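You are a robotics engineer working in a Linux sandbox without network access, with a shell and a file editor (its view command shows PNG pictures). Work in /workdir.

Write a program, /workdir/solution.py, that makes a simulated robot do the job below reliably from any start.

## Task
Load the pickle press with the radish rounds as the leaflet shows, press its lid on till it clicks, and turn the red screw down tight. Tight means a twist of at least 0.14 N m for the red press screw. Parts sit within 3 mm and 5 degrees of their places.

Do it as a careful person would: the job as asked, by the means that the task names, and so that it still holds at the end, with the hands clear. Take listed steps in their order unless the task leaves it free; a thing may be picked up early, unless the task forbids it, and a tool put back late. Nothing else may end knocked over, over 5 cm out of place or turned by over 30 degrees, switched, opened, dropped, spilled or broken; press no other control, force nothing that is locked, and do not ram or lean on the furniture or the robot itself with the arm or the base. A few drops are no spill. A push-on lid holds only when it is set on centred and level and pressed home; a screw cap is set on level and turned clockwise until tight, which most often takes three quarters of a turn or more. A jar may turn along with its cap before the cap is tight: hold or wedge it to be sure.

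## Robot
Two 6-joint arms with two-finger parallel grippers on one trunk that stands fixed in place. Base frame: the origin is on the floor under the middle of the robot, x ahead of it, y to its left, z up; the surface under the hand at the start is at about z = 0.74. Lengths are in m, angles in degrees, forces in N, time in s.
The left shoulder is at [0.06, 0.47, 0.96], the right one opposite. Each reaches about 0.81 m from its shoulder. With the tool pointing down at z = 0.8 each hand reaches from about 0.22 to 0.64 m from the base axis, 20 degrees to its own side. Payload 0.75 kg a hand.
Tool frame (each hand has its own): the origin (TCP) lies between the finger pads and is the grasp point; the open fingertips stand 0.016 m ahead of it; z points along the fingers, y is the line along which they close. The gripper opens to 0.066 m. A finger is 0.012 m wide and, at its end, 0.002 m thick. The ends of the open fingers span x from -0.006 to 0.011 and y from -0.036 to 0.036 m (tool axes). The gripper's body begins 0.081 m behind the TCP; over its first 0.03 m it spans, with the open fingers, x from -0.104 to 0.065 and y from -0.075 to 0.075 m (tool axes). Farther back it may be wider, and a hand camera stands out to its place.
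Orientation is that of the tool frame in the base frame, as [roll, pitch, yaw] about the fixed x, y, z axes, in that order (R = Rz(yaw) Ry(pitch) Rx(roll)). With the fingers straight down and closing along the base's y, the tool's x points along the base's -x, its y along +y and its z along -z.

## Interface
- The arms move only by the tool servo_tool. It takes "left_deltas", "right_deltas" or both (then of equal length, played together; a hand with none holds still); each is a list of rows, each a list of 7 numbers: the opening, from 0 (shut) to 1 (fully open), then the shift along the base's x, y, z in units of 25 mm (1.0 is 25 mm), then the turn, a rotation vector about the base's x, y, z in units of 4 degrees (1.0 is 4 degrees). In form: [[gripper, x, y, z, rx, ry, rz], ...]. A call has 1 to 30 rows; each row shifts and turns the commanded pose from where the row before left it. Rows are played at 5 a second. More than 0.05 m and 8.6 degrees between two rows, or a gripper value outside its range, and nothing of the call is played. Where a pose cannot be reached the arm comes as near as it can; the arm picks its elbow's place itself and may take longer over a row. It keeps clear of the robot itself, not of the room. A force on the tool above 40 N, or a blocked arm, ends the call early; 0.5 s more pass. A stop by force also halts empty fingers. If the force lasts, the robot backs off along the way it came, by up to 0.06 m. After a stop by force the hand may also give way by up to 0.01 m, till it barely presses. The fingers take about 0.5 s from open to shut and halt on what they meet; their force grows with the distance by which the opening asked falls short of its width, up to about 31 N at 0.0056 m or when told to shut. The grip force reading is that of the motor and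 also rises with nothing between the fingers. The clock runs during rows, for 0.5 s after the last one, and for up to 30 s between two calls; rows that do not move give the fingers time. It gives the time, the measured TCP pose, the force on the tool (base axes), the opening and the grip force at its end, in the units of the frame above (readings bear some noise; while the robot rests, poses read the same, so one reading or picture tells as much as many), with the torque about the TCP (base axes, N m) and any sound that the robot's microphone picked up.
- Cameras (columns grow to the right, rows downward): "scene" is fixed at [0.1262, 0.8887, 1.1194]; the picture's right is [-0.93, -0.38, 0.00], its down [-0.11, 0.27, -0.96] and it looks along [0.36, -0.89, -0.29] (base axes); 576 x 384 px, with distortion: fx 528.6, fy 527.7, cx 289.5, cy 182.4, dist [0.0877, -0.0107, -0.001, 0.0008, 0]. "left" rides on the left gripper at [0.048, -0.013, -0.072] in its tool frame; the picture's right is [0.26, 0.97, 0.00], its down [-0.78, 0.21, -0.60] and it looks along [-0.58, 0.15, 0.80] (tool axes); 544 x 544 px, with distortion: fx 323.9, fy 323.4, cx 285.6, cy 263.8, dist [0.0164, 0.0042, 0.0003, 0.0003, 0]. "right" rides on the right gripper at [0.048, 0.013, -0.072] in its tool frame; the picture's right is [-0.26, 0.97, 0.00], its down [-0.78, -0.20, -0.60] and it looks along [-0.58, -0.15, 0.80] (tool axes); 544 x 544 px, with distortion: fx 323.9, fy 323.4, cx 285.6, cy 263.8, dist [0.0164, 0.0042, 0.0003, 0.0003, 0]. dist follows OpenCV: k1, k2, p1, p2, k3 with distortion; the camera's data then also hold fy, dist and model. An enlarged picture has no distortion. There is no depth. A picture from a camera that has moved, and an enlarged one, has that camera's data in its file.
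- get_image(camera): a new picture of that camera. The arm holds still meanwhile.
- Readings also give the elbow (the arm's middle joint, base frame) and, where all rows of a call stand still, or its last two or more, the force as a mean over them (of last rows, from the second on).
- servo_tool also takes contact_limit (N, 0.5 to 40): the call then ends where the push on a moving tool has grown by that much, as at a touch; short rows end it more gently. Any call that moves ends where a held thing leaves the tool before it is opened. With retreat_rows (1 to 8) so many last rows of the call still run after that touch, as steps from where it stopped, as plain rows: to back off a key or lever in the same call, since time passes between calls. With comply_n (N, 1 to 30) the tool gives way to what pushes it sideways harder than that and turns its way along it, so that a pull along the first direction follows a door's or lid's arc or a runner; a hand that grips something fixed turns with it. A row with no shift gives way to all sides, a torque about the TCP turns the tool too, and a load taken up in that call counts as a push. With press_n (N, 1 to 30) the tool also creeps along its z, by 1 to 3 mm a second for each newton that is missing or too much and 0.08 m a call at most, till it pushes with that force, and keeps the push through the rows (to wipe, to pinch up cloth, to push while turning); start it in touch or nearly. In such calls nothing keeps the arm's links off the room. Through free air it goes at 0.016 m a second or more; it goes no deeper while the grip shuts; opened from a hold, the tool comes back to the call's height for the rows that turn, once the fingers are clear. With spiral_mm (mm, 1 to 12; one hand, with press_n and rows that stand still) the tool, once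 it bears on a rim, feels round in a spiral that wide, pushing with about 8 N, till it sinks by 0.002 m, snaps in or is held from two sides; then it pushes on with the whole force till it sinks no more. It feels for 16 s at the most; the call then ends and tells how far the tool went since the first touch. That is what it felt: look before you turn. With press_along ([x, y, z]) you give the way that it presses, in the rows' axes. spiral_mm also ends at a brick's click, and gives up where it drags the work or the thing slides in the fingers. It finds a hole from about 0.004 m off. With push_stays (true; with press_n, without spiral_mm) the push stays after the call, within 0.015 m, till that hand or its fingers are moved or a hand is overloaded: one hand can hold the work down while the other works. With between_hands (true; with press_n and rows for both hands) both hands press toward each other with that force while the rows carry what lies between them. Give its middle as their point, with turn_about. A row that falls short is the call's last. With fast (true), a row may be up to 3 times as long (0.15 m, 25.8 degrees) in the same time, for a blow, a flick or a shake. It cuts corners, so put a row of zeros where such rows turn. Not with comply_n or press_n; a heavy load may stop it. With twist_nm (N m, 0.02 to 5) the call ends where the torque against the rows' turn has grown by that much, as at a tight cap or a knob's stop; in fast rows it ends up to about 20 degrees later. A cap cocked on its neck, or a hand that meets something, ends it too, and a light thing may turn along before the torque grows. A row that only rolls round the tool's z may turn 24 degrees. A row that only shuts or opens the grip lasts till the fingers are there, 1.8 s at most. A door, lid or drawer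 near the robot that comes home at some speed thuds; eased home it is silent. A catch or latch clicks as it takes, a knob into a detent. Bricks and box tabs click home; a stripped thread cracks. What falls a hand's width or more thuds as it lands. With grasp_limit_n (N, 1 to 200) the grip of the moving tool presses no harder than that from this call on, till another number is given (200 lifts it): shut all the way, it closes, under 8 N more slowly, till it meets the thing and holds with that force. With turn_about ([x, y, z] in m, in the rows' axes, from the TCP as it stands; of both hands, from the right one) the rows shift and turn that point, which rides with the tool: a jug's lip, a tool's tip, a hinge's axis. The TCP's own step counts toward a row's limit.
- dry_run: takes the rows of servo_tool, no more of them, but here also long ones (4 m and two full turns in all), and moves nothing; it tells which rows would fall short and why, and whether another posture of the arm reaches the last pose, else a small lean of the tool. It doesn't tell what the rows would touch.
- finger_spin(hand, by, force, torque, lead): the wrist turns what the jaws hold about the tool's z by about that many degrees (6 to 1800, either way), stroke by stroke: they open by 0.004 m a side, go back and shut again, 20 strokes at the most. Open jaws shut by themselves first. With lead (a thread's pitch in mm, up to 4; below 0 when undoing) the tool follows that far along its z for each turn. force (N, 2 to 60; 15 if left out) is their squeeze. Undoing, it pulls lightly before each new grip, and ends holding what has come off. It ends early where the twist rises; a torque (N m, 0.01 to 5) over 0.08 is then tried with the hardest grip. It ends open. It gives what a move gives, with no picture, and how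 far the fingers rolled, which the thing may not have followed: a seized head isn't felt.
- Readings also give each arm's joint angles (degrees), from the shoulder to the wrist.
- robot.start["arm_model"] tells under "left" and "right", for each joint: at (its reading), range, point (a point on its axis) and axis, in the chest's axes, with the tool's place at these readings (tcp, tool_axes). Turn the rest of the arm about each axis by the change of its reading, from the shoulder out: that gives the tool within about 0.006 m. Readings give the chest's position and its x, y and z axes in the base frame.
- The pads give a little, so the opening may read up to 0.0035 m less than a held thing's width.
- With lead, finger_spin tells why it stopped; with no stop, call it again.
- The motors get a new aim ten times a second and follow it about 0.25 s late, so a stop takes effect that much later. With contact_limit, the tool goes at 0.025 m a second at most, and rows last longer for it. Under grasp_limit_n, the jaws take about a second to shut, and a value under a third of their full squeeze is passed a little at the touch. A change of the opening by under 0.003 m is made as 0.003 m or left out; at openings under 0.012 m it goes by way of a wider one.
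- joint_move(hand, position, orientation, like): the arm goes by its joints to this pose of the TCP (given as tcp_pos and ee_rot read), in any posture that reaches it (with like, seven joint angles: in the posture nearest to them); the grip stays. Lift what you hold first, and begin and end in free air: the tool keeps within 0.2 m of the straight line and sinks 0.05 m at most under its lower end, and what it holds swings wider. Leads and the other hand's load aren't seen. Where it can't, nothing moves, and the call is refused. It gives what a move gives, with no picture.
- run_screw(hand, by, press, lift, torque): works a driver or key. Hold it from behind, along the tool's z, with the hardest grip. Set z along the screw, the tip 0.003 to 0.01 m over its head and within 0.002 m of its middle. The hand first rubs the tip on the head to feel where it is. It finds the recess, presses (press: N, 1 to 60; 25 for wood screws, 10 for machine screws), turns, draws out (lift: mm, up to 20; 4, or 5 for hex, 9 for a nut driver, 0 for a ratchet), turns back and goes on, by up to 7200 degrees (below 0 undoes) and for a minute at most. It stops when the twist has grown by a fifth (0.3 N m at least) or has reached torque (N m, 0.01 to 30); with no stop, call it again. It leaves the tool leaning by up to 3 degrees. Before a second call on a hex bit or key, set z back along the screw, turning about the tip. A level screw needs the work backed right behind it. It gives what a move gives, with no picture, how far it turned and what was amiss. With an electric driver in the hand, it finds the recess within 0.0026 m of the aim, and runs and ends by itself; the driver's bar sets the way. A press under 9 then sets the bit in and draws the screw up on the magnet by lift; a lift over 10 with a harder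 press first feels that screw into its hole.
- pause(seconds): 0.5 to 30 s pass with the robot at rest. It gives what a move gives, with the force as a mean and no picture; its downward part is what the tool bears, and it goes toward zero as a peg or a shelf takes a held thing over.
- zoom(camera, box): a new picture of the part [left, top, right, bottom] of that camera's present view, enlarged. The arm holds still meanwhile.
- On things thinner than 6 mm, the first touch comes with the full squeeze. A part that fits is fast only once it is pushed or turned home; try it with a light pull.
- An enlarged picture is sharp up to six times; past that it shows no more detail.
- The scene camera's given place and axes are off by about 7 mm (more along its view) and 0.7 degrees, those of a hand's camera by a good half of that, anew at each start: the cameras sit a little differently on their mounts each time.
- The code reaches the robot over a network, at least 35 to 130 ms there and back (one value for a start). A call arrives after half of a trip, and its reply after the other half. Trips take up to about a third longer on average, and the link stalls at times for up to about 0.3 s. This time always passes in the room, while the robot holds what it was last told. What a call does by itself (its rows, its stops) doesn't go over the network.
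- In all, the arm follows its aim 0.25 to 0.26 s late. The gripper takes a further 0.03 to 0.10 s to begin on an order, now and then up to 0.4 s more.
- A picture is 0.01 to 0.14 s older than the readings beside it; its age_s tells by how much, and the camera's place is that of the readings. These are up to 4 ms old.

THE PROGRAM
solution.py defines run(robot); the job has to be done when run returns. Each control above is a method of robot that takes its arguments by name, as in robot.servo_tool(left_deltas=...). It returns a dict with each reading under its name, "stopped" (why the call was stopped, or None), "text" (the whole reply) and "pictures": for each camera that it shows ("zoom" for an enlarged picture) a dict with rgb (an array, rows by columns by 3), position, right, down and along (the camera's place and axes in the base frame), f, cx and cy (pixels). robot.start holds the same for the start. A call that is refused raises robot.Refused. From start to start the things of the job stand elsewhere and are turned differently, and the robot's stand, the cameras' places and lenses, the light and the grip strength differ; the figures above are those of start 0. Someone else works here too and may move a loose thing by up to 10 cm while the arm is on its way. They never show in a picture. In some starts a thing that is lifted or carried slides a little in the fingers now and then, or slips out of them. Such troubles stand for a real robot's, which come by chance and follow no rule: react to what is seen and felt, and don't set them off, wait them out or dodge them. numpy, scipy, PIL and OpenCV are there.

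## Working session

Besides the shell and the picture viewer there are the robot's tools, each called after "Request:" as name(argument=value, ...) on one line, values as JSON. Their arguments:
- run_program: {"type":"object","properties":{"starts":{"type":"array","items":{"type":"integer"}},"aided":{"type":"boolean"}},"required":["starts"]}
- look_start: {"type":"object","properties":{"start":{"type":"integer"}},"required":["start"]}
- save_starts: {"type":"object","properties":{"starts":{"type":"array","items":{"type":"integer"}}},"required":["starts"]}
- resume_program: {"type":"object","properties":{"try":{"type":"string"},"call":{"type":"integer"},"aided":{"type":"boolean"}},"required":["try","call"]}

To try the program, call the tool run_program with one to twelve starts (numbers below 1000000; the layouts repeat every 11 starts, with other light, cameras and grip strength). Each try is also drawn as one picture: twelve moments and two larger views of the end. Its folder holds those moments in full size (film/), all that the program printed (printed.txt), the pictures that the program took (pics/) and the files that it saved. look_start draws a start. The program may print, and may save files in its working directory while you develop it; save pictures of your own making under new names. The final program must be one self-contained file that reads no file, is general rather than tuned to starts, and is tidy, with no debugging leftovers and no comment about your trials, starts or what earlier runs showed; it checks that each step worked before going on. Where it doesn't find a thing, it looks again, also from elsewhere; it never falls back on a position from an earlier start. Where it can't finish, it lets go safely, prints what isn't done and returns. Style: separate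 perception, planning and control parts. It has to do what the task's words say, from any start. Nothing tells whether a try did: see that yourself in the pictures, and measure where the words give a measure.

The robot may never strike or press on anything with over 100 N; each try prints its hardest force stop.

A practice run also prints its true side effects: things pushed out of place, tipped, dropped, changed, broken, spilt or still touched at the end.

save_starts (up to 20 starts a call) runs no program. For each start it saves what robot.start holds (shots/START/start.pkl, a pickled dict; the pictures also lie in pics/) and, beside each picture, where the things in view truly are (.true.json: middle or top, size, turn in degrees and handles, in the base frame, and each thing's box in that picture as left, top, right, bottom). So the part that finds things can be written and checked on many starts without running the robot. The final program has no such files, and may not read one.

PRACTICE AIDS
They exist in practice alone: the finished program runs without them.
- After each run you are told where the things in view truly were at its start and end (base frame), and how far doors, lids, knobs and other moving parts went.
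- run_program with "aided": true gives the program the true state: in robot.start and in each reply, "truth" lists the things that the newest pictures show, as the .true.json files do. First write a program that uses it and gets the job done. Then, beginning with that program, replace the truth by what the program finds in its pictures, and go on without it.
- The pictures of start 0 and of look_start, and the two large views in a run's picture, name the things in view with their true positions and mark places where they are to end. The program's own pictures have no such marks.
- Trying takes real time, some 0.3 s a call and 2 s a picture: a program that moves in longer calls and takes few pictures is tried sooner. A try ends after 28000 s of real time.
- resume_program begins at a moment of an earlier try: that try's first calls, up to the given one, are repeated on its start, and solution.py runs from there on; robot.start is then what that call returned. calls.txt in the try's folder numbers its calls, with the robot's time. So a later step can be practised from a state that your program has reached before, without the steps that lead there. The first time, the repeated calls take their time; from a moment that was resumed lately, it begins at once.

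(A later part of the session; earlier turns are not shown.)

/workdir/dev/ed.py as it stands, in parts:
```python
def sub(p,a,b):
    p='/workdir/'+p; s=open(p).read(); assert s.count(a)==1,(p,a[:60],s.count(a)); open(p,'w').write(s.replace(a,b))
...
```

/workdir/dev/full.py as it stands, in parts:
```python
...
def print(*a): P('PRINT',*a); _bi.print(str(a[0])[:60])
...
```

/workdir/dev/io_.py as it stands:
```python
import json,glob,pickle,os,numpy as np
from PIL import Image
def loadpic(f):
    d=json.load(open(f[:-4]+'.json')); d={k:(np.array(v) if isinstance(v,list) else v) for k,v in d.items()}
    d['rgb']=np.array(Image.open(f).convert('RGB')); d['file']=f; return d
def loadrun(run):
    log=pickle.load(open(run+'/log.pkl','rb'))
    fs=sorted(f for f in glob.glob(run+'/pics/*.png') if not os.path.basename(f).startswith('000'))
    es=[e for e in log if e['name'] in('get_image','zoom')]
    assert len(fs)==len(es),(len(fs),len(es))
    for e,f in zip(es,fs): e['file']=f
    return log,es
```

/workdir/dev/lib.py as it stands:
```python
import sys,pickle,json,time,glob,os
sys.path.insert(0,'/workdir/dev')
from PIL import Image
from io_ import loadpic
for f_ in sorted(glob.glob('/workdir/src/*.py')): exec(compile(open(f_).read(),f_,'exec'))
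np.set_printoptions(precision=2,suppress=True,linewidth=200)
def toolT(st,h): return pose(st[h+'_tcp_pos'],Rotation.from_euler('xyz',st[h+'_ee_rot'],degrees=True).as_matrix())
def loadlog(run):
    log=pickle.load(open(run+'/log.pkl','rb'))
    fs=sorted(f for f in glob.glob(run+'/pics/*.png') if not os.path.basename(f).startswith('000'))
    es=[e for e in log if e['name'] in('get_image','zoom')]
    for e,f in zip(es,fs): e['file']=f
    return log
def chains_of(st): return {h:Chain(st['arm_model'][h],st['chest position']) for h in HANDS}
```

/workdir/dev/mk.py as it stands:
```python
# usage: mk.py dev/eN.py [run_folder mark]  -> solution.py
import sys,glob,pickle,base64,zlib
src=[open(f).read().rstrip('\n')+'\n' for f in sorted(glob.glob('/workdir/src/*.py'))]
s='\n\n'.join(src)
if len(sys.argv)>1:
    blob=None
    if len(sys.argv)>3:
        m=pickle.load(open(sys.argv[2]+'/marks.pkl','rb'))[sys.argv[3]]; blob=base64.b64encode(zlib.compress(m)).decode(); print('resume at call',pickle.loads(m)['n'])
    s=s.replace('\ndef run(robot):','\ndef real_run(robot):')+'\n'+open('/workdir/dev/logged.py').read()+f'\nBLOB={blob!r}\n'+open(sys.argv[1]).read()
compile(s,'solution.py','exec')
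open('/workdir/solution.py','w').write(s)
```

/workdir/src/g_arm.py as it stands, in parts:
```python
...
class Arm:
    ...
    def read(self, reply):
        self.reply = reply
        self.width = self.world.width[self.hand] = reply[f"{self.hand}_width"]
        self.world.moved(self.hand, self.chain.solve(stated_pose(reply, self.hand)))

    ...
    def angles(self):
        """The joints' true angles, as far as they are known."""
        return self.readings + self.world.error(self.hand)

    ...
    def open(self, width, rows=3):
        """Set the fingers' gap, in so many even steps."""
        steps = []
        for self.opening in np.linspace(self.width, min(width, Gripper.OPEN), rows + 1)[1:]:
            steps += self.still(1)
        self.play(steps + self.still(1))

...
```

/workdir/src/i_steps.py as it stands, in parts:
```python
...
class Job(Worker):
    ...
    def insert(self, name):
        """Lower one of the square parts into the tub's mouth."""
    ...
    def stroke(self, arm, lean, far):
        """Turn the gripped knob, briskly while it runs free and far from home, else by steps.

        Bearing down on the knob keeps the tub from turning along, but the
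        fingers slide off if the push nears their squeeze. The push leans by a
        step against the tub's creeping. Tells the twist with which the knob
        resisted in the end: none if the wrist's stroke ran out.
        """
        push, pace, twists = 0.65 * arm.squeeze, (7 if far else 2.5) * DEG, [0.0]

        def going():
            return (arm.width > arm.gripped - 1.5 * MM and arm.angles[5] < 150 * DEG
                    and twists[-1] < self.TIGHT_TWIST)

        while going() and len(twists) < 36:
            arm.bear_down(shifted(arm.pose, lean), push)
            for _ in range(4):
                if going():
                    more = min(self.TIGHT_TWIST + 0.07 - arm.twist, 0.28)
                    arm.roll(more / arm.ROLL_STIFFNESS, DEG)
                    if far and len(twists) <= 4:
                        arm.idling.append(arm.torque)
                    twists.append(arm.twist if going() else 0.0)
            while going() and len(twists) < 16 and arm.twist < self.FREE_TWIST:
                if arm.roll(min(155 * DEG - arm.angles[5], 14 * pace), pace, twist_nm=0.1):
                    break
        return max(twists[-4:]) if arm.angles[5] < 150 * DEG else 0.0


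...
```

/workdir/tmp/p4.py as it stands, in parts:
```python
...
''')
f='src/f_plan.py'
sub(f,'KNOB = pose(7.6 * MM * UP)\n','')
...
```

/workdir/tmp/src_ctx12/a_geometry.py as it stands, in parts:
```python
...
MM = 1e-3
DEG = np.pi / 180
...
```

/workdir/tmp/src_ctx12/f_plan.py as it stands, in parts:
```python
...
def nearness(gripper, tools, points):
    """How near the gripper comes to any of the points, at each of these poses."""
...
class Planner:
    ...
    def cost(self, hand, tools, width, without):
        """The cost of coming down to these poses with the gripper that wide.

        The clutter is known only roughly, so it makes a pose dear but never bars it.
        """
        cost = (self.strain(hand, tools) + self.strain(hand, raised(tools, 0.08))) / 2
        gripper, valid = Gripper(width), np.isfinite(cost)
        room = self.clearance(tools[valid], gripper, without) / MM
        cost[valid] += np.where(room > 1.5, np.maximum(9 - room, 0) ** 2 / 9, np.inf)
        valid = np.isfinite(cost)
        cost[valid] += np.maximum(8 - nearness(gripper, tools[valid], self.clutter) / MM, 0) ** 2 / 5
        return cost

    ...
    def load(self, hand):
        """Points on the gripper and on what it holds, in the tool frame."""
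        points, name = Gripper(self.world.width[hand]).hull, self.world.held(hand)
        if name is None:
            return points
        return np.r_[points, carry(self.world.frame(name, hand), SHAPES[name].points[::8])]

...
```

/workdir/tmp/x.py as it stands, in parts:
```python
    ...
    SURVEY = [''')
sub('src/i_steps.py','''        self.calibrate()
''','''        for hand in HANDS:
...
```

```bash
cd /workdir && export OMP_NUM_THREADS=1; python3 - <<'E'
exec(open('/workdir/dev/lib.py').read())
log=pickle.load(open('runs/060_start244/log.pkl','rb'))
for e in log[488:]:
    tr=lambda n:[t for t in e.get('truth',[]) if t['name']==n]
    s,l=tr('red press screw'),tr('pickle press lid')
    h='right'
    if s and l and (e['n']%2==0 or e['name']!='servo_tool'): print(e['n'],e['name'][:5],'lid',l[0]['centre'][:2],l[0]['yaw'],'rel',(s[0]['yaw']-l[0]['yaw'])%360,s[0]['centre'][2],'|',e.get(h+'_force'),e.get(h+'_wrist_torque'),e.get(h+'_width'),e.get(h+'_grip_force'),e.get(h+'_joint angles',[0]*7)[-1])
E
```

```text
488 servo lid [0.434, -0.054] -177.0 rel 104.0 0.824 | [-4.3, -4.2, -2.2] [0.11, 0.0, 0.04] 0.0656 0.0 -148.8
490 servo lid [0.434, -0.054] -177.0 rel 104.0 0.824 | [1.8, 1.3, 1.0] [0.04, 0.17, 0.07] 0.0473 5.2 -148.8
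492 get_i lid [0.434, -0.054] -177.0 rel 104.0 0.824 | None None None None 0
494 servo lid [0.434, -0.054] -177.0 rel 103.0 0.823 | [-2.5, -4.0, 11.9] [0.1, 0.03, 0.16] 0.0469 19.4 -148.0
496 servo lid [0.434, -0.053] -177.0 rel 101.0 0.823 | [-6.3, -8.6, 11.1] [0.14, -0.01, 0.14] 0.0469 19.4 -145.7
498 servo lid [0.434, -0.053] -177.0 rel 64.0 0.823 | [5.2, 4.1, 12.7] [-0.23, -0.07, 0.11] 0.0469 19.4 -109.4
500 servo lid [0.432, -0.057] -179.0 rel 357.0 0.823 | [5.8, 5.4, 11.2] [-0.12, 0.08, 0.32] 0.0469 19.3 -39.4
502 servo lid [0.432, -0.057] -179.0 rel 356.0 0.823 | [-9.1, -10.8, 13.5] [-0.04, -0.1, 0.32] 0.0469 19.4 -38.7
504 servo lid [0.432, -0.057] -179.0 rel 355.0 0.823 | [-1.5, -4.1, 12.4] [-0.22, -0.03, 0.34] 0.0469 19.5 -37.0
506 servo lid [0.432, -0.056] -179.0 rel 354.0 0.823 | [-10.0, -9.6, 12.6] [-0.04, -0.08, 0.07] 0.0469 18.9 -36.1
508 servo lid [0.432, -0.056] -179.0 rel 353.0 0.823 | [-0.3, -1.4, 14.7] [-0.28, 0.16, 0.35] 0.0469 19.4 -34.6
510 servo lid [0.432, -0.056] -179.0 rel 351.0 0.823 | [-2.7, -3.5, 11.7] [-0.19, -0.05, 0.37] 0.0466 19.1 -33.1
512 servo lid [0.432, -0.056] -179.0 rel 351.0 0.823 | [-1.3, -1.8, 12.8] [-0.26, 0.18, 0.34] 0.0466 19.4 -32.7
514 servo lid [0.432, -0.056] -180.0 rel 351.0 0.823 | [-8.9, -10.9, 12.3] [-0.1, -0.14, 0.34] 0.0466 18.9 -31.4
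516 servo lid [0.433, -0.055] -180.0 rel 350.0 0.823 | [-8.4, -10.1, 12.2] [-0.06, -0.08, 0.05] 0.0466 19.5 -30.4
518 servo lid [0.433, -0.055] -180.0 rel 349.0 0.823 | [-8.5, -10.0, 11.8] [-0.13, -0.14, 0.35] 0.0466 18.9 -29.5
520 servo lid [0.433, -0.055] 180.0 rel 348.0 0.823 | [-4.5, -5.4, 13.1] [-0.29, 0.07, 0.38] 0.0466 19.5 -28.0
522 servo lid [0.433, -0.055] 180.0 rel 348.0 0.823 | [-2.2, -3.4, 14.2] [-0.26, 0.12, 0.36] 0.0466 18.7 -27.6
524 servo lid [0.433, -0.055] 180.0 rel 347.0 0.823 | [5.1, 4.2, 15.1] [-0.34, 0.17, 0.33] 0.0466 18.8 -25.6
526 servo lid [0.433, -0.054] 180.0 rel 347.0 0.823 | [-8.9, -9.6, 12.3] [-0.09, -0.09, 0.04] 0.0466 19.6 -24.9
528 servo lid [0.433, -0.054] 179.0 rel 347.0 0.823 | [-9.0, -11.1, 11.4] [-0.14, -0.12, 0.38] 0.0466 19.3 -23.8
530 servo lid [0.433, -0.054] 179.0 rel 346.0 0.823 | [-1.3, -4.6, 12.9] [-0.18, -0.03, 0.42] 0.0466 19.1 -22.3
532 servo lid [0.434, -0.054] 179.0 rel 346.0 0.823 | [-9.4, -11.3, 11.7] [-0.16, 0.01, 0.36] 0.0466 18.8 -21.9
534 servo lid [0.434, -0.054] 179.0 rel 346.0 0.823 | [0.3, -0.4, 14.3] [-0.24, 0.14, 0.27] 0.0462 18.4 -20.2
536 servo lid [0.434, -0.054] 179.0 rel 346.0 0.823 | [-9.0, -10.9, 12.9] [-0.11, -0.07, 0.0] 0.0462 18.5 -18.6
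538 servo lid [0.434, -0.053] 179.0 rel 346.0 0.823 | [-9.3, -11.5, 10.4] [-0.13, -0.18, 0.16] 0.0459 17.7 -16.5
540 servo lid [0.434, -0.053] 179.0 rel 346.0 0.823 | [6.8, 8.2, 12.9] [-0.27, 0.05, -0.02] 0.0452 16.6 -13.5
542 servo lid [0.434, -0.053] 180.0 rel 346.0 0.823 | [-6.9, -7.9, -1.6] [0.07, -0.05, 0.04] 0.0656 0.1 -13.3
543 get_i lid [0.434, -0.053] 180.0 rel 346.0 0.823 | None None None None 0
544 servo lid [0.434, -0.053] 180.0 rel 346.0 0.823 | [-9.4, -10.3, -1.6] [0.09, -0.04, 0.09] 0.0656 0.1 -13.1
546 get_i lid [0.434, -0.053] 180.0 rel 346.0 0.823 | None None None None 0
548 get_i lid [0.434, -0.053] 180.0 rel 346.0 0.823 | None None None None 0
550 servo lid [0.434, -0.053] 180.0 rel 346.0 0.823 | [-4.1, -4.5, -2.0] [0.1, -0.02, -0.06] 0.0656 0.0 -147.9
552 servo lid [0.434, -0.053] 180.0 rel 346.0 0.823 | [-5.4, -4.9, -3.4] [0.13, -0.05, 0.01] 0.0656 0.1 -147.9
554 servo lid [0.434, -0.054] 180.0 rel 346.0 0.823 | [0.1, -0.6, -0.6] [0.11, -0.05, -0.01] 0.0476 1.8 -147.9
556 servo lid [0.434, -0.055] 180.0 rel 346.0 0.823 | [8.3, 9.6, 2.6] [-0.36, 0.15, -0.05] 0.0466 18.7 -147.9
557 get_i lid [0.434, -0.055] 180.0 rel 346.0 0.823 | None None None None 0
558 servo lid [0.434, -0.054] 180.0 rel 346.0 0.823 | [4.7, 4.0, 14.1] [-0.21, 0.16, 0.07] 0.0466 19.4 -147.9
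560 servo lid [0.434, -0.054] 180.0 rel 346.0 0.823 | [-7.6, -10.3, 10.2] [-0.06, -0.09, 0.45] 0.0466 19.4 -147.2
562 servo lid [0.434, -0.054] 179.0 rel 346.0 0.823 | [-5.7, -7.6, 10.3] [-0.06, -0.06, 0.44] 0.0466 19.7 -146.2
564 servo lid [0.434, -0.054] 179.0 rel 346.0 0.823 | [-10.3, -11.9, 11.3] [-0.01, -0.05, 0.28] 0.0466 19.8 -145.8
566 servo lid [0.435, -0.052] 178.0 rel 346.0 0.823 | [-1.9, -2.4, 12.0] [-0.24, 0.03, 0.35] 0.0466 19.4 -143.9
568 servo lid [0.436, -0.052] 178.0 rel 346.0 0.823 | [-11.2, -12.3, 12.4] [0.11, -0.03, 0.01] 0.0466 19.2 -143.0
570 servo lid [0.436, -0.051] 177.0 rel 346.0 0.823 | [-8.2, -10.5, 10.7] [-0.07, -0.1, 0.39] 0.0466 19.8 -141.4
572 servo lid [0.437, -0.051] 177.0 rel 346.0 0.823 | [4.9, 5.4, 12.6] [-0.23, 0.0, 0.33] 0.0466 19.3 -140.2
574 servo lid [0.437, -0.051] 177.0 rel 346.0 0.823 | [-12.0, -13.3, 12.1] [-0.04, -0.05, 0.18] 0.0466 19.7 -139.7
576 servo lid [0.438, -0.05] 176.0 rel 346.0 0.823 | [-3.6, -4.6, 12.1] [-0.2, 0.04, 0.3] 0.0466 19.1 -137.6
578 servo lid [0.438, -0.049] 176.0 rel 346.0 0.823 | [-12.4, -13.8, 12.0] [0.06, -0.06, 0.01] 0.0462 19.0 -136.4
580 servo lid [0.439, -0.049] 176.0 rel 346.0 0.823 | [-3.9, -5.1, 11.9] [-0.27, 0.05, 0.23] 0.0462 18.3 -134.6
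582 servo lid [0.439, -0.049] 176.0 rel 346.0 0.823 | [-9.5, -11.9, 10.1] [-0.07, -0.09, 0.17] 0.0456 16.9 -131.8
584 servo lid [0.439, -0.048] 176.0 rel 346.0 0.823 | [-12.2, -12.0, 12.4] [-0.07, -0.09, 0.12] 0.0452 16.3 -131.0
586 servo lid [0.44, -0.047] 175.0 rel 347.0 0.823 | [6.2, 7.8, -0.4] [-0.22, 0.07, -0.03] 0.0449 16.0 -130.1
588 get_i lid [0.44, -0.047] 175.0 rel 347.0 0.823 | None None None None 0
590 servo lid [0.44, -0.047] 175.0 rel 347.0 0.823 | [-4.0, -3.7, -3.2] [0.05, -0.12, -0.1] 0.066 0.0 -130.1
591 get_i lid [0.44, -0.047] 175.0 rel 347.0 0.823 | None None None None 0
592 servo lid [0.44, -0.047] 175.0 rel 347.0 0.823 | [-3.5, -4.9, -2.3] [0.11, -0.03, -0.02] 0.066 0.0 -143.6
593 get_i lid [0.44, -0.047] 175.0 rel 347.0 0.823 | None None None None 0
594 servo lid [0.44, -0.047] 175.0 rel 347.0 0.823 | [-2.6, -2.0, -2.5] [0.06, 0.02, 0.01] 0.066 0.2 -143.7
596 servo lid [0.44, -0.047] 176.0 rel 346.0 0.823 | [9.9, 10.2, 1.7] [-0.15, 0.1, -0.03] 0.0473 5.7 -143.7
598 get_i lid [0.44, -0.048] 176.0 rel 346.0 0.823 | None None None None 0
600 servo lid [0.44, -0.048] 175.0 rel 346.0 0.823 | [-7.3, -9.0, 10.5] [0.05, -0.03, 0.36] 0.0469 19.4 -143.4
602 servo lid [0.44, -0.048] 175.0 rel 346.0 0.823 | [4.8, 3.3, 12.3] [-0.22, 0.03, 0.42] 0.0466 19.0 -142.2
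604 servo lid [0.44, -0.047] 175.0 rel 346.0 0.823 | [-9.8, -10.5, 10.9] [0.12, -0.07, -0.05] 0.0466 18.7 -141.3
606 servo lid [0.44, -0.047] 175.0 rel 346.0 0.823 | [-0.8, -0.9, 12.2] [-0.29, 0.05, 0.34] 0.0466 19.2 -140.1
608 servo lid [0.441, -0.047] 174.0 rel 346.0 0.823 | [-4.4, -5.4, 11.4] [-0.2, 0.08, 0.36] 0.0466 19.0 -138.2
610 servo lid [0.441, -0.046] 174.0 rel 346.0 0.823 | [-9.6, -10.9, 9.9] [0.01, -0.07, 0.3] 0.0466 18.5 -137.7
612 servo lid [0.442, -0.046] 173.0 rel 346.0 0.823 | [1.6, 2.5, 12.9] [-0.25, 0.08, 0.36] 0.0466 18.8 -135.8
614 servo lid [0.442, -0.045] 173.0 rel 346.0 0.823 | [-10.1, -11.1, 10.5] [0.15, -0.04, -0.02] 0.0466 18.4 -135.0
616 servo lid [0.442, -0.045] 173.0 rel 346.0 0.823 | [-4.0, -4.6, 11.6] [-0.26, 0.05, 0.31] 0.0462 18.1 -133.7
618 servo lid [0.442, -0.045] 173.0 rel 346.0 0.823 | [4.7, 3.5, 13.2] [-0.3, 0.06, 0.17] 0.0459 17.4 -131.0
620 servo lid [0.442, -0.045] 173.0 rel 346.0 0.823 | [-7.2, -6.6, 12.5] [-0.26, 0.03, 0.12] 0.0456 16.7 -130.2
622 servo lid [0.443, -0.044] 173.0 rel 346.0 0.823 | [2.9, 3.2, -0.1] [-0.11, 0.0, 0.05] 0.0452 19.0 -128.7
624 get_i lid [0.443, -0.044] 173.0 rel 346.0 0.823 | None None None None 0
626 servo lid [0.443, -0.044] 173.0 rel 346.0 0.823 | [12.0, 11.9, 0.8] [-0.08, 0.09, -0.1] 0.066 0.0 -130.1
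627 get_i lid [0.443, -0.044] 173.0 rel 346.0 0.823 | None None None None 0
628 servo lid [0.443, -0.044] 173.0 rel 346.0 0.823 | [9.2, 11.8, -0.1] [0.02, 0.05, -0.04] 0.066 0.1 -141.2
629 get_i lid [0.443, -0.044] 173.0 rel 346.0 0.823 | None None None None 0
630 servo lid [0.443, -0.044] 173.0 rel 346.0 0.823 | [5.0, 5.1, -2.2] [0.15, -0.03, 0.01] 0.066 0.1 -141.4
632 servo lid [0.443, -0.044] 173.0 rel 346.0 0.823 | [6.0, 7.7, 0.2] [-0.04, 0.07, 0.06] 0.0473 5.3 -141.4
634 get_i lid [0.443, -0.044] 173.0 rel 346.0 0.823 | None None None None 0
636 servo lid [0.443, -0.044] 173.0 rel 346.0 0.823 | [4.5, 5.5, 11.2] [0.01, 0.0, 0.35] 0.0466 18.7 -141.2
638 servo lid [0.442, -0.045] 172.0 rel 346.0 0.823 | [5.3, 5.6, 11.8] [-0.03, 0.02, 0.4] 0.0466 18.7 -139.4
640 servo lid [0.442, -0.045] 172.0 rel 346.0 0.823 | [-6.9, -6.9, 8.3] [0.08, -0.07, 0.0] 0.0466 18.7 -139.1
642 servo lid [0.442, -0.045] 171.0 rel 346.0 0.823 | [-3.5, -4.3, 9.3] [0.09, -0.02, 0.41] 0.0466 18.7 -137.9
644 servo lid [0.443, -0.045] 171.0 rel 346.0 0.823 | [-0.8, -2.4, 10.5] [-0.13, -0.03, 0.41] 0.0466 18.7 -137.2
646 servo lid [0.443, -0.045] 171.0 rel 346.0 0.823 | [-3.3, -3.0, 9.9] [0.12, 0.03, 0.28] 0.0466 18.9 -137.1
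648 servo lid [0.443, -0.045] 171.0 rel 346.0 0.823 | [3.1, 4.5, 12.3] [-0.15, -0.04, 0.39] 0.0466 18.6 -135.6
650 servo lid [0.443, -0.045] 171.0 rel 346.0 0.823 | [-1.2, -0.9, 11.0] [0.01, 0.0, -0.03] 0.0466 18.5 -134.6
652 servo lid [0.443, -0.045] 171.0 rel 346.0 0.823 | [-6.6, -5.6, 9.5] [0.03, 0.0, 0.33] 0.0462 18.7 -133.2
654 servo lid [0.443, -0.045] 170.0 rel 346.0 0.823 | [-6.6, -8.5, 7.7] [0.13, -0.08, 0.34] 0.0462 18.0 -131.5
656 servo lid [0.443, -0.045] 170.0 rel 346.0 0.823 | [-7.3, -7.6, 9.1] [0.09, -0.08, 0.27] 0.0462 17.7 -131.3
658 servo lid [0.443, -0.045] 170.0 rel 346.0 0.823 | [-7.8, -8.9, 7.5] [0.16, -0.1, 0.37] 0.0459 17.4 -128.8
660 servo lid [0.443, -0.045] 170.0 rel 346.0 0.823 | [-9.1, -7.9, 10.3] [0.18, -0.01, -0.11] 0.0456 16.9 -128.3
662 servo lid [0.443, -0.045] 170.0 rel 346.0 0.823 | [2.0, 1.9, 10.2] [0.15, 0.13, 0.33] 0.0449 20.4 -126.7
664 servo lid [0.442, -0.049] 170.0 rel 346.0 0.823 | [-4.8, -5.4, -2.9] [0.04, -0.09, 0.05] 0.066 0.1 -126.7
665 get_i lid [0.442, -0.049] 170.0 rel 346.0 0.823 | None None None None 0
666 servo lid [0.442, -0.049] 170.0 rel 346.0 0.823 | [-8.7, -10.3, -1.6] [0.11, -0.01, 0.1] 0.066 0.1 -126.6
668 get_i lid [0.442, -0.049] 170.0 rel 346.0 0.823 | None None None None 0
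670 servo lid [0.442, -0.049] 170.0 rel 346.0 0.823 | [7.6, 8.3, 3.2] [-0.09, 0.06, 0.0] 0.066 0.1 -129.7
672 servo lid [0.442, -0.049] 170.0 rel 346.0 0.823 | [4.0, 4.1, 2.3] [-0.01, -0.11, 0.08] 0.066 0.1 13.8
```

```bash
cd /workdir && export OMP_NUM_THREADS=1 && python3 - <<'E'
import sys; sys.path.insert(0,'dev')
from ed import *
sub('src/i_steps.py','''        step against the tub's creeping. Tells the twist with which the knob
        resisted in the end: none if the wrist's stroke ran out.
''','''        step against the tub's creeping. Tells the twist with which the knob
        resisted, at the end or for a while: none if the wrist's stroke ran out.
''')
sub('src/i_steps.py','''        return max(twists[-4:]) if arm.angles[5] < 150 * DEG else 0.0
''','''        lasting = np.convolve(twists, np.ones(6) / 6).max()
        return max(lasting, *twists[-4:]) if arm.angles[5] < 150 * DEG else 0.0
''')
sub('src/f_plan.py','''        cost[valid] += np.maximum(8 - nearness(gripper, tools[valid], self.clutter) / MM, 0) ** 2 / 5
''','''        room = nearness(gripper, tools[valid], self.clutter) / MM
        cost[valid] += np.maximum(8 - room, 0) ** 2 / 5
''')
E
cat src/a_geometry.py src/b_models.py src/d_search.py
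```

```text
# ----------------------------------------------------------------------------
# Models, part 1: rigid poses and shapes
# ----------------------------------------------------------------------------
MM = 1e-3
DEG = np.pi / 180
UP = np.array([0.0, 0.0, 1.0])


def unit(v):
    v = np.asarray(v, float)
    return v / np.maximum(np.linalg.norm(v, axis=-1, keepdims=True), 1e-12)


def rot(vector):
    """Rotation matrix of a rotation vector (radians)."""
    return cv2.Rodrigues(np.array(vector, float))[0]


def rotvec(matrix):
    return Rotation.from_matrix(matrix).as_rotvec()


def axis_turn(axis, angle):
    """Rotation about a coordinate axis; an array of angles gives a stack."""
    i, j = (axis + 1) % 3, (axis + 2) % 3
    R = np.zeros(np.shape(angle) + (3, 3))
    R[..., axis, axis] = 1
    R[..., i, i] = R[..., j, j] = np.cos(angle)
    R[..., j, i], R[..., i, j] = np.sin(angle), -np.sin(angle)
    return R


rx, ry, rz = (functools.partial(axis_turn, axis) for axis in range(3))


def pose(position=(0, 0, 0), rotation=np.eye(3)):
    T = np.zeros(np.broadcast_shapes(np.shape(position)[:-1], rotation.shape[:-2]) + (4, 4))
    T[..., :3, :3], T[..., :3, 3], T[..., 3, 3] = rotation, position, 1
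    return T


def inverse(T):
    return pose(-T[:3, :3].T @ T[:3, 3], T[:3, :3].T)


def carry(T, points):
    return np.asarray(points) @ T[:3, :3].T + T[:3, 3]


def nudged(T, step):
    """Pose shifted by step[:3] and turned about its own origin by step[3:]."""
    return pose(T[:3, 3] + step[:3], rot(step[3:6]) @ T[:3, :3])


def raised(T, height):
    return pose(T[..., :3, 3] + height * UP, T[..., :3, :3])


def shifted(T, sideways):
    return pose(T[:3, 3] + [*sideways, 0], T[:3, :3])


def offset(T, start):
    """The step for which nudged(start, step) is T."""
    return np.r_[T[:3, 3] - start[:3, 3], rotvec(T[:3, :3] @ start[:3, :3].T)]


def sigmas(shift, turn):
    """Six standard deviations from millimetres and degrees, each one number or three."""
    return np.r_[np.broadcast_to(shift, 3) * MM, np.broadcast_to(turn, 3) * DEG]


def wrap(angle, period=2 * np.pi):
    return (angle + period / 2) % period - period / 2


def yaw_of(T):
    return np.arctan2(T[1, 0] - T[0, 1], T[0, 0] + T[1, 1])


def tilt_of(T):
    return np.arccos(np.clip(T[2, 2], -1, 1))


def circle(radius, count=36):
    a = np.arange(count) * 2 * np.pi / count
    return (radius * np.array([np.cos(a), np.sin(a)])).T


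def rounded(half_x, half_y, radius):
    """Outline of a rectangle with round corners, anticlockwise."""
    arc = np.linspace(0, np.pi / 2, 5)
    return np.concatenate([
        np.c_[sx * (half_x - radius) + radius * np.cos(arc + k * np.pi / 2),
              sy * (half_y - radius) + radius * np.sin(arc + k * np.pi / 2)]
        for k, (sx, sy) in enumerate([(1, 1), (-1, 1), (-1, -1), (1, -1)])])


def oblong(half_x, half_y):
    return np.array([[1, 1], [-1, 1], [-1, -1], [1, -1]]) * [half_x, half_y]


def ring(outline, z):
    return np.c_[outline, np.full(len(outline), z)]


class Shape:
    """A part as the cameras see it: faces that hide, and points on its edges.

    It is built in millimetres. Each edge point has a tangent, the normals of
    the two faces that meet there, a colour and a kind.
    """
    SOLID, PRINTED = range(2)

    def __init__(self):
        self.triangles = np.zeros((0, 3, 3))
        self.dots = np.zeros((0, 3))
        self._rows = []

    def _edge(self, a, b, first, second, colour, kind):
        count = int(np.ceil(np.linalg.norm(b - a) / 2.6))
        for s in (np.arange(count) + 0.5) / count:
            self._rows.append(((a + s * (b - a)) * MM, unit(b - a), first, second, colour, kind))

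    def loft(self, rings, colour, closed=True, shows=True, faint=None):
        """A solid through equal-sized anticlockwise rings, from the bottom up.

        The ring with the number faint makes no edge in a picture.
        """
        rings = np.array(rings, float)
        after = np.roll(rings, -1, axis=1)
        sides = unit(np.cross(after[1:] - rings[:-1], rings[1:] - after[:-1]))
        normals = [np.tile(-UP, (rings.shape[1], 1)), *sides, np.tile(UP, (rings.shape[1], 1))]
        for level in range(len(rings) if shows else 0):
            for k in range(rings.shape[1]):
                if level != faint:
                    self._edge(rings[level, k], after[level, k], normals[level][k],
                               normals[level + 1][k], colour, self.SOLID)
                if level < len(sides):
                    self._edge(rings[level, k], rings[level + 1, k], sides[level][k],
                               sides[level][k - 1], colour, self.SOLID)
        faces = [np.stack([rings[:-1], after[:-1], after[1:]], 2).reshape(-1, 3, 3),
                 np.stack([rings[:-1], after[1:], rings[1:]], 2).reshape(-1, 3, 3)]
        for end in (0, -1) if closed else ():
            middle = np.tile(rings[end].mean(0), (rings.shape[1], 1))
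            faces.append(np.stack([rings[end], after[end], middle], 1))
        self.triangles = np.concatenate([self.triangles] + [f * MM for f in faces])
        return self

    def prism(self, outline, bottom, top, colour, **options):
        return self.loft([ring(outline, bottom), ring(outline, top)], colour, **options)

    def line(self, outline, z, colour):
        """A closed line on a level face, with that colour on its left."""
        points = ring(outline, z)
        for a, b in zip(points, np.roll(points, -1, axis=0)):
            self._edge(a, b, UP, UP, colour, self.PRINTED)
        return self

    def done(self):
        (self.points, self.tangents, self.first, self.second,
         self.colours, self.kinds) = map(np.array, zip(*self._rows))
        return self
# ----------------------------------------------------------------------------
# Models, part 2: the parts, the gripper and the arms
# ----------------------------------------------------------------------------
TABLE = 0.74
# The front and the top of the ledge that the arms stand on, with the room that they keep from it.
LEDGE = np.array([0.172, 0.858])
HANDS = ("left", "right")
RADISHES = tuple(f"radish {k}" for k in range(1, 5))

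# The press as the leaflet shows it: heights over the tub's foot, and the rounds' places.
RIM, INSIDE = 66 * MM, 54 * MM
LEVELS = {"rack": 3.8 * MM, "radish": 10.5 * MM, "plate": 32 * MM, "lid": 59.3 * MM,
          "screw": 106.5 * MM}
QUARTERS = oblong(28 * MM, 28 * MM)
# The height of the tight screw over the lid's foot, and its thread.
SCREW_HOME, PITCH = 37.1 * MM, 1.8 * MM
KNOB = pose(7.6 * MM * UP)


def part_shapes():
    """The parts, each with its origin under its middle; the screw's is under its knob."""
    outer, inner = rounded(58.1, 58.1, 8.2), rounded(54.1, 54.1, 5.2)
    tub = (Shape().prism(outer, 2.7, 66, "clear", closed=False)
           .loft([ring(outer, 66), ring(inner, 66)], "clear", closed=False, shows=False)
           .line(inner, 66, "any").done())
    rack = (Shape().prism(rounded(53, 53, 2), 6.2, 7, "white")
            .prism(oblong(48.9, 1.85), 7, 25, "white")
            .prism(oblong(1.85, 48.9), 7, 14.3, "white").done())
    rack.dots = np.array([[x, y, 7] for x, y in itertools.product(
        (-40, -25, -10, 10, 25, 40), repeat=2)]) * MM
    radish = (Shape().loft([ring(circle(r), z) for r, z in
                            ((19.2, 2), (19.65, 7), (19.65, 18), (19.35, 22))], "green",
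                           faint=3)
              .line(circle(17.8), 22, "white").line(circle(14.4), 22, "pink").done())
    plate = (Shape().prism(rounded(52.7, 52.7, 2), 4.2, 5.7, "yellow")
             .prism(circle(13.85), 5.7, 22, "yellow").done())
    lid = (Shape().prism(oblong(58.05, 58.05), 9, 11.9, "teal")
           .prism(oblong(53.6, 53.6), 0, 9, "teal", shows=False)
           .prism(circle(18.95), 11.9, 34, "teal").line(circle(7.35), 34, "any").done())
    turn = np.arange(48) * 2 * np.pi / 48
    star = circle(20.7 + 3 * np.cos(6 * turn) + 0.14 * np.cos(12 * turn), 48)
    screw = (Shape().prism(star, 0, 15.25, "red")
             .loft([ring(circle(r, 24), z) for r, z in ((4.55, -40.5), (7, -36), (7, 0))], "white")
             .done())
    return {"tub": tub, "rack": rack, "plate": plate, "lid": lid, "screw": screw,
            **{name: radish for name in RADISHES}}


SHAPES = part_shapes()


def kind_of(name):
    return name.split()[0]


def other(hand):
    return HANDS[hand == "left"]


def camera_of(hand):
    return f"{hand} camera"


class Gripper:
    """The gripper's solids in the tool frame, at a given opening."""
    OPEN = 66 * MM
    TIP = np.array([2.5, 0, 16]) * MM
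    # The corners of three boxes: the rail, the small camera, and the motor with the big camera.
    BODY = np.array([[[-28, -77, -110], [28, 77, -79]], [[0, -27, -100], [65, 27, -74]],
                     [[-115, -28, -230], [30, 28, -100]]]) * MM

    def __init__(self, width):
        self.half = width / 2
        self.hull = np.concatenate(
            [list(itertools.product(*box.T)) for box in self.BODY]
            + [self.finger(side, h) * MM for side in (1, -1) for h in (0, 18, 36, 54, 74)])

    def finger(self, side, height):
        """A finger's cross-section so many millimetres above its tip, anticlockwise."""
        inner = self.half / MM + 0.09 * height
        outer = self.half / MM + min(1.5 + 0.435 * height, 25)
        corners = np.array([[7.5 + 0.2 * height, outer], [-2.5 - 0.37 * height, outer],
                            [-2.5 - 0.34 * height, inner], [7.5 + 0.29 * height, inner]])
        return ring(corners if side > 0 else corners[::-1] * [1, -1], 16 - height)

    def fingers(self):
        """The fingers' ends, which the hand's own camera sees."""
        shape = Shape()
        for side in (1, -1):
            shape.loft([self.finger(side, 38), self.finger(side, 0)], "dark", faint=0)
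        return shape.done()

    def screens(self, whole):
        """Triangles that hide what lies behind the fingers, or the whole hand."""
        shape = Shape()
        for side in (1, -1):
            rings = [self.finger(side, h) for h in (88, 54, 0)]
            rings[0][[0, 3], 0] += 6
            shape.loft(rings, "dark", shows=False)
        for low, high in self.BODY / MM if whole else ():
            shape.prism(oblong(*(high - low)[:2] / 2) + (high + low)[:2] / 2, low[2], high[2],
                        "dark", shows=False)
        return shape.triangles

    def distance(self, points):
        """About how far points in the tool frame lie outside the gripper."""
        x, y, z = np.ascontiguousarray(np.moveaxis(points, -1, 0), np.float32)
        height, side = np.minimum(16 * MM - z, 74 * MM), np.abs(y) - np.float32(self.half)
        finger = [0.95 * np.maximum(x - 7.5 * MM - 0.27 * height, -2.5 * MM - 0.36 * height - x),
                  0.92 * np.maximum(side - np.minimum(1.5 * MM + 0.435 * height, 25 * MM),
                                    0.09 * height - side), -height]
        boxes = [[np.maximum(low - v, v - high) for v, low, high in zip((x, y, z), *box)]
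                 for box in self.BODY.astype(np.float32)]
        return np.sqrt(np.min([sum(np.maximum(gap, 0) ** 2 for gap in gaps)
                               for gaps in [finger] + boxes], 0))


class Chain:
    """An arm's joints: waist, shoulder, elbow, forearm roll, wrist pitch, wrist roll."""
    UPPER = np.array([0.06, 0.0, 0.3])
    FOREARM = 0.3
    HAND = 0.2
    SHIFT = np.arctan2(UPPER[0], UPPER[2])
    LOWEST = np.array([-120, -95, SHIFT / DEG + 18, -120, 20, -165]) * DEG
    HIGHEST = np.array([120, 68, 160, 120, 120, 165]) * DEG

    def __init__(self, model, chest):
        self.shoulder = np.add(chest, model["point"][1])

    def forward(self, q):
        forearm = rz(q[0]) @ ry(q[1] + q[2])
        tool = forearm @ rz(q[3]) @ ry(q[4]) @ rz(q[5])
        return pose(self.shoulder + rz(q[0]) @ ry(q[1]) @ self.UPPER
                    + self.FOREARM * forearm[:, 2] + self.HAND * tool[:, 2], tool)

    def solve(self, T):
        """The angles that reach a pose (or a stack of poses), or stretch toward it."""
        x, y, z = np.moveaxis(T[..., :3, 3] - self.HAND * T[..., :3, 2] - self.shoulder, -1, 0)
        upper = np.hypot(self.UPPER[0], self.UPPER[2])
        bend = np.arccos(np.clip((x * x + y * y + z * z - upper ** 2 - self.FOREARM ** 2)
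                                 / (2 * upper * self.FOREARM), -1, np.cos(10 * DEG)))
        slant = np.arctan2(np.hypot(x, y), z) - np.arctan2(self.FOREARM * np.sin(bend),
                                                           upper + self.FOREARM * np.cos(bend))
        waist = np.arctan2(y, x)
        W = ry(-slant - bend) @ rz(-waist) @ T[..., :3, :3]
        return np.stack([waist, slant - self.SHIFT, bend + self.SHIFT,
                         np.arctan2(W[..., 1, 2], W[..., 0, 2]),
                         np.arccos(np.clip(W[..., 2, 2], -1, 1)),
                         np.arctan2(W[..., 2, 1], -W[..., 2, 0])], -1)

    def slopes(self, q):
        """The tool's step for a step of each joint."""
        here = self.forward(q)
        return np.stack([offset(self.forward(q + step), here) / 1e-6
                         for step in 1e-6 * np.eye(6)], 1)

    def forearm(self, q):
        """Points from the elbow to the wrist."""
        return self.shoulder + (ry(q[1]) @ self.UPPER + np.linspace(0, self.FOREARM, 5)[:, None]
                                * ry(q[1] + q[2])[:, 2]) @ rz(q[0]).T

    def torques(self, q):
        """What the weight of the links puts on the joints, per unit of a link's weight."""
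        def energy(angles):
            elbow, middle = self.forearm(angles)[[0, 2], 2]
            return elbow / 2 + middle + carry(self.forward(angles), [-0.01, 0, -0.12])[2]

        return (energy(q) - np.array([energy(q + step) for step in 1e-6 * np.eye(6)])) / 1e-6

    def allows(self, q):
        return ((q > self.LOWEST) & (q < self.HIGHEST)).all(-1)

    def bearing(self, point):
        """The direction in which the arm reaches out to that point."""
        return np.arctan2(*(point - self.shoulder)[1::-1])


def stated_pose(reply, hand):
    turned = Rotation.from_euler("xyz", reply[f"{hand}_ee_rot"], degrees=True)
    return pose(reply[f"{hand}_tcp_pos"], turned.as_matrix())


def tool_pose(position, bearing, tilt=0.0, roll=0.0):
    """Fingers down, then tilted outward along the bearing; the camera rides on the near side."""
    return pose(position, rz(bearing) @ ry(np.pi - tilt) @ rz(roll))
# ----------------------------------------------------------------------------
# Perception, part 2: where in a picture a part may be, and what else stands about
# ----------------------------------------------------------------------------
CELL = 2 * MM
CELLS = np.stack(np.meshgrid(np.arange(0.12, 0.76, CELL), np.arange(-0.46, 0.46, CELL)), -1)

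# The outlines by which a part is spotted: colour, height and polygon, in millimetres.
MARKS = {"lid": [("teal", 12, oblong(58, 58))],
         "plate": [("yellow", 5, oblong(52.7, 52.7))],
         "rack": [("white", 7, oblong(53, 53))],
         "tub": [("clear", 66, rounded(58, 58, 8)), ("clear", 3, rounded(58, 58, 8))],
         "radish": [("pink", 25, circle(14.4)), ("green", 23, circle(19.6))],
         "upset radish": [("green", 22, circle(17))],
         "screw": [("red", 22, circle(19))]}
BLOBS = ("upset radish", "screw")
# Other things resemble the parts in outline: so much of this mix must be in a part's colour.
PURITY = {"lid": ("teal", (-1.0, 0.5, 0.5), 0.09), "plate": ("yellow", (1.0, 0.0, -1.0), 0.04),
          "screw": ("red", (0.9, -1.1, 0.0), 0.2)}


def level_plane(height):
    return np.dstack([CELLS, np.full(CELLS.shape[:2], TABLE + height)])


def top_view(picture, camera, height):
    """The picture as it falls on a level plane over the table, and the cells that it shows."""
    points = carry(inverse(camera), level_plane(height))
    pixels = picture.project(points).astype(np.float32)
    shown = cv2.remap(picture.open, pixels, None, cv2.INTER_NEAREST) > 0
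    return picture.colour_at(pixels), shown & (points[..., 2] > 0.02)


def blurred(field, cells):
    return cv2.GaussianBlur(np.float32(field), (0, 0), cells)


def agreement(views, height):
    """For each cell, how well the views from different sides agree on the detail at that height."""
    looks, agreed, pairs = [], np.zeros(CELLS.shape[:2]), np.zeros(CELLS.shape[:2])
    for picture, camera in views:
        view, shown = top_view(picture, camera, height)
        detail = view - blurred(view, 2.5)
        detail /= np.sqrt(blurred((detail ** 2).sum(2), 3) + 8 ** 2)[..., None]
        looks.append((detail, np.float32(unit(level_plane(height) - camera[:3, 3])), shown))
    for (a, rays_a, shown_a), (b, rays_b, shown_b) in itertools.combinations(looks, 2):
        both = shown_a & shown_b & (np.einsum("ijk,ijk->ij", rays_a, rays_b) < np.cos(14 * DEG))
        agreed += both * np.einsum("ijk,ijk->ij", a, b)
        pairs += both
    return blurred(agreed, 3) / np.maximum(blurred(pairs, 3), 1.3)


def relief(views):
    """Columns of points under all that the views show to stand well up from the table."""
    heights = np.arange(-6, 96, 4) * MM
    scores = np.array([agreement(views, height) for height in heights])
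    tops = heights[scores.argmax(0)]
    patches, _ = ndimage.label((scores.max(0) > 0.42) & (tops > 16 * MM) & (tops < 80 * MM))
    tall = (patches > 0) & (np.bincount(patches.ravel())[patches] > 30)
    tops, places = tops[::3, ::3][tall[::3, ::3]], CELLS[::3, ::3][tall[::3, ::3]]
    return np.concatenate([np.c_[places, TABLE + share * tops] for share in (1, 0.75, 0.5)])


def stencil(outline, yaw):
    """Two kernels that hold the inward normals along a turned outline."""
    half = int(np.linalg.norm(outline, axis=1).max() * MM / CELL) + 4
    area = np.zeros((2 * half + 1,) * 2, np.uint8)
    corners = (outline * MM / CELL) @ rz(yaw)[:2, :2].T + half
    cv2.fillPoly(area, [np.rint(corners * 16).astype(np.int32)], 255, cv2.LINE_AA, 4)
    normals = np.array(np.gradient(area.astype(np.float32)))
    return normals / np.linalg.norm(normals, axis=0).sum()


def spots(picture, camera, kind, level):
    """The likeliest places and turns of such a part at that level, the best first."""
    yaws = [0.0] if kind in ("radish", *BLOBS) else np.arange(-45, 45, 6) * DEG
    blur, faint = (3.0, 8.0) if kind in BLOBS else (1.3, 4.0)
    scores = np.zeros((len(yaws), *CELLS.shape[:2]), np.float32)
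    for colour, height, outline in MARKS[kind]:
        view, shown = top_view(picture, camera, level + height * MM)
        tint = blurred(view @ np.float32(CONTRAST[colour]), blur)
        slope = np.array(np.gradient(tint))
        slope *= shown / np.hypot(np.linalg.norm(slope, axis=0), faint)
        for score, yaw in zip(scores, yaws):
            for field, kernel in zip(slope, stencil(outline, yaw)):
                score += cv2.filter2D(field, -1, kernel, borderType=cv2.BORDER_CONSTANT)
    best = scores.max(0) / len(MARKS[kind])
    rows, columns = np.nonzero((best == ndimage.maximum_filter(best, 15)) & (best > 0.22))
    order = np.argsort(-best[rows, columns])[:6]
    return [(CELLS[r, c], yaws[scores[:, r, c].argmax()], best[r, c])
            for r, c in zip(rows[order], columns[order])]


def resting_poses(kind, place, yaw, level=0.0):
    """The ways in which a part may lie there, each with its standard deviations."""
    def at(height, rotation):
        return pose([*place, TABLE + level + height * MM], rotation)

    if kind == "screw":
        level_and_tipped = [rz(turn * DEG) @ rx(slant * DEG)
                            for slant in (90, 69) for turn in range(0, 360, 30)]
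        knobs = [at(22, R) for R in level_and_tipped] + [
            at(7.6, rz(turn * DEG) @ rx(np.pi)) for turn in (0, 20, 40)]
        return [(T @ inverse(KNOB), sigmas((6, 6, 4), (4, 4, 12))) for T in knobs]
    if kind == "upset radish":
        middles = [at(19.6, rz(turn * DEG) @ rx(np.pi / 2)) for turn in range(0, 360, 30)]
        middles += [at(11, rot([*axis, 0]) @ rx(np.pi)) for axis in [(0, 0), *circle(20 * DEG, 4)]]
        return [(T @ pose(-11 * MM * UP), sigmas((6, 6, 4), (6, 6, 12))) for T in middles]
    if kind == "radish":
        tilts = [np.eye(3)] + [rot([*axis, 0]) for axis in circle(20 * DEG, 6)]
        return [(at(25, tilt) @ pose([0, 0, -22 * MM]), sigmas((4, 4, 4), (6, 6, 0.1)))
                for tilt in tilts]
    sigma = sigmas(7, 6) if level else sigmas((4, 4, 0.15), (0.08, 0.08, 4))
    tilts = [(0, 0), *circle(20 * DEG, 8), *circle(40 * DEG, 4)] if level else [(0, 0)]
    return [(at(0, rz(yaw + turn) @ rot([*tilt, 0])), sigma) for tilt in tilts
            for turn in ((0, np.pi / 2) if kind == "rack" else (0,))]
```

```bash
cd /workdir && export OMP_NUM_THREADS=1 && python3 dev/mk.py dev/full.py && awk 'length>100{print FILENAME": "FNR": "length}' src/*.py; python3 -c "
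import numpy as np
t=[0.0]; l=np.convolve(t,np.ones(6)/6).max(); print(max(l,*t[-4:]))"; cp -r src tmp/src_ctx13
```

```text
0.0
```

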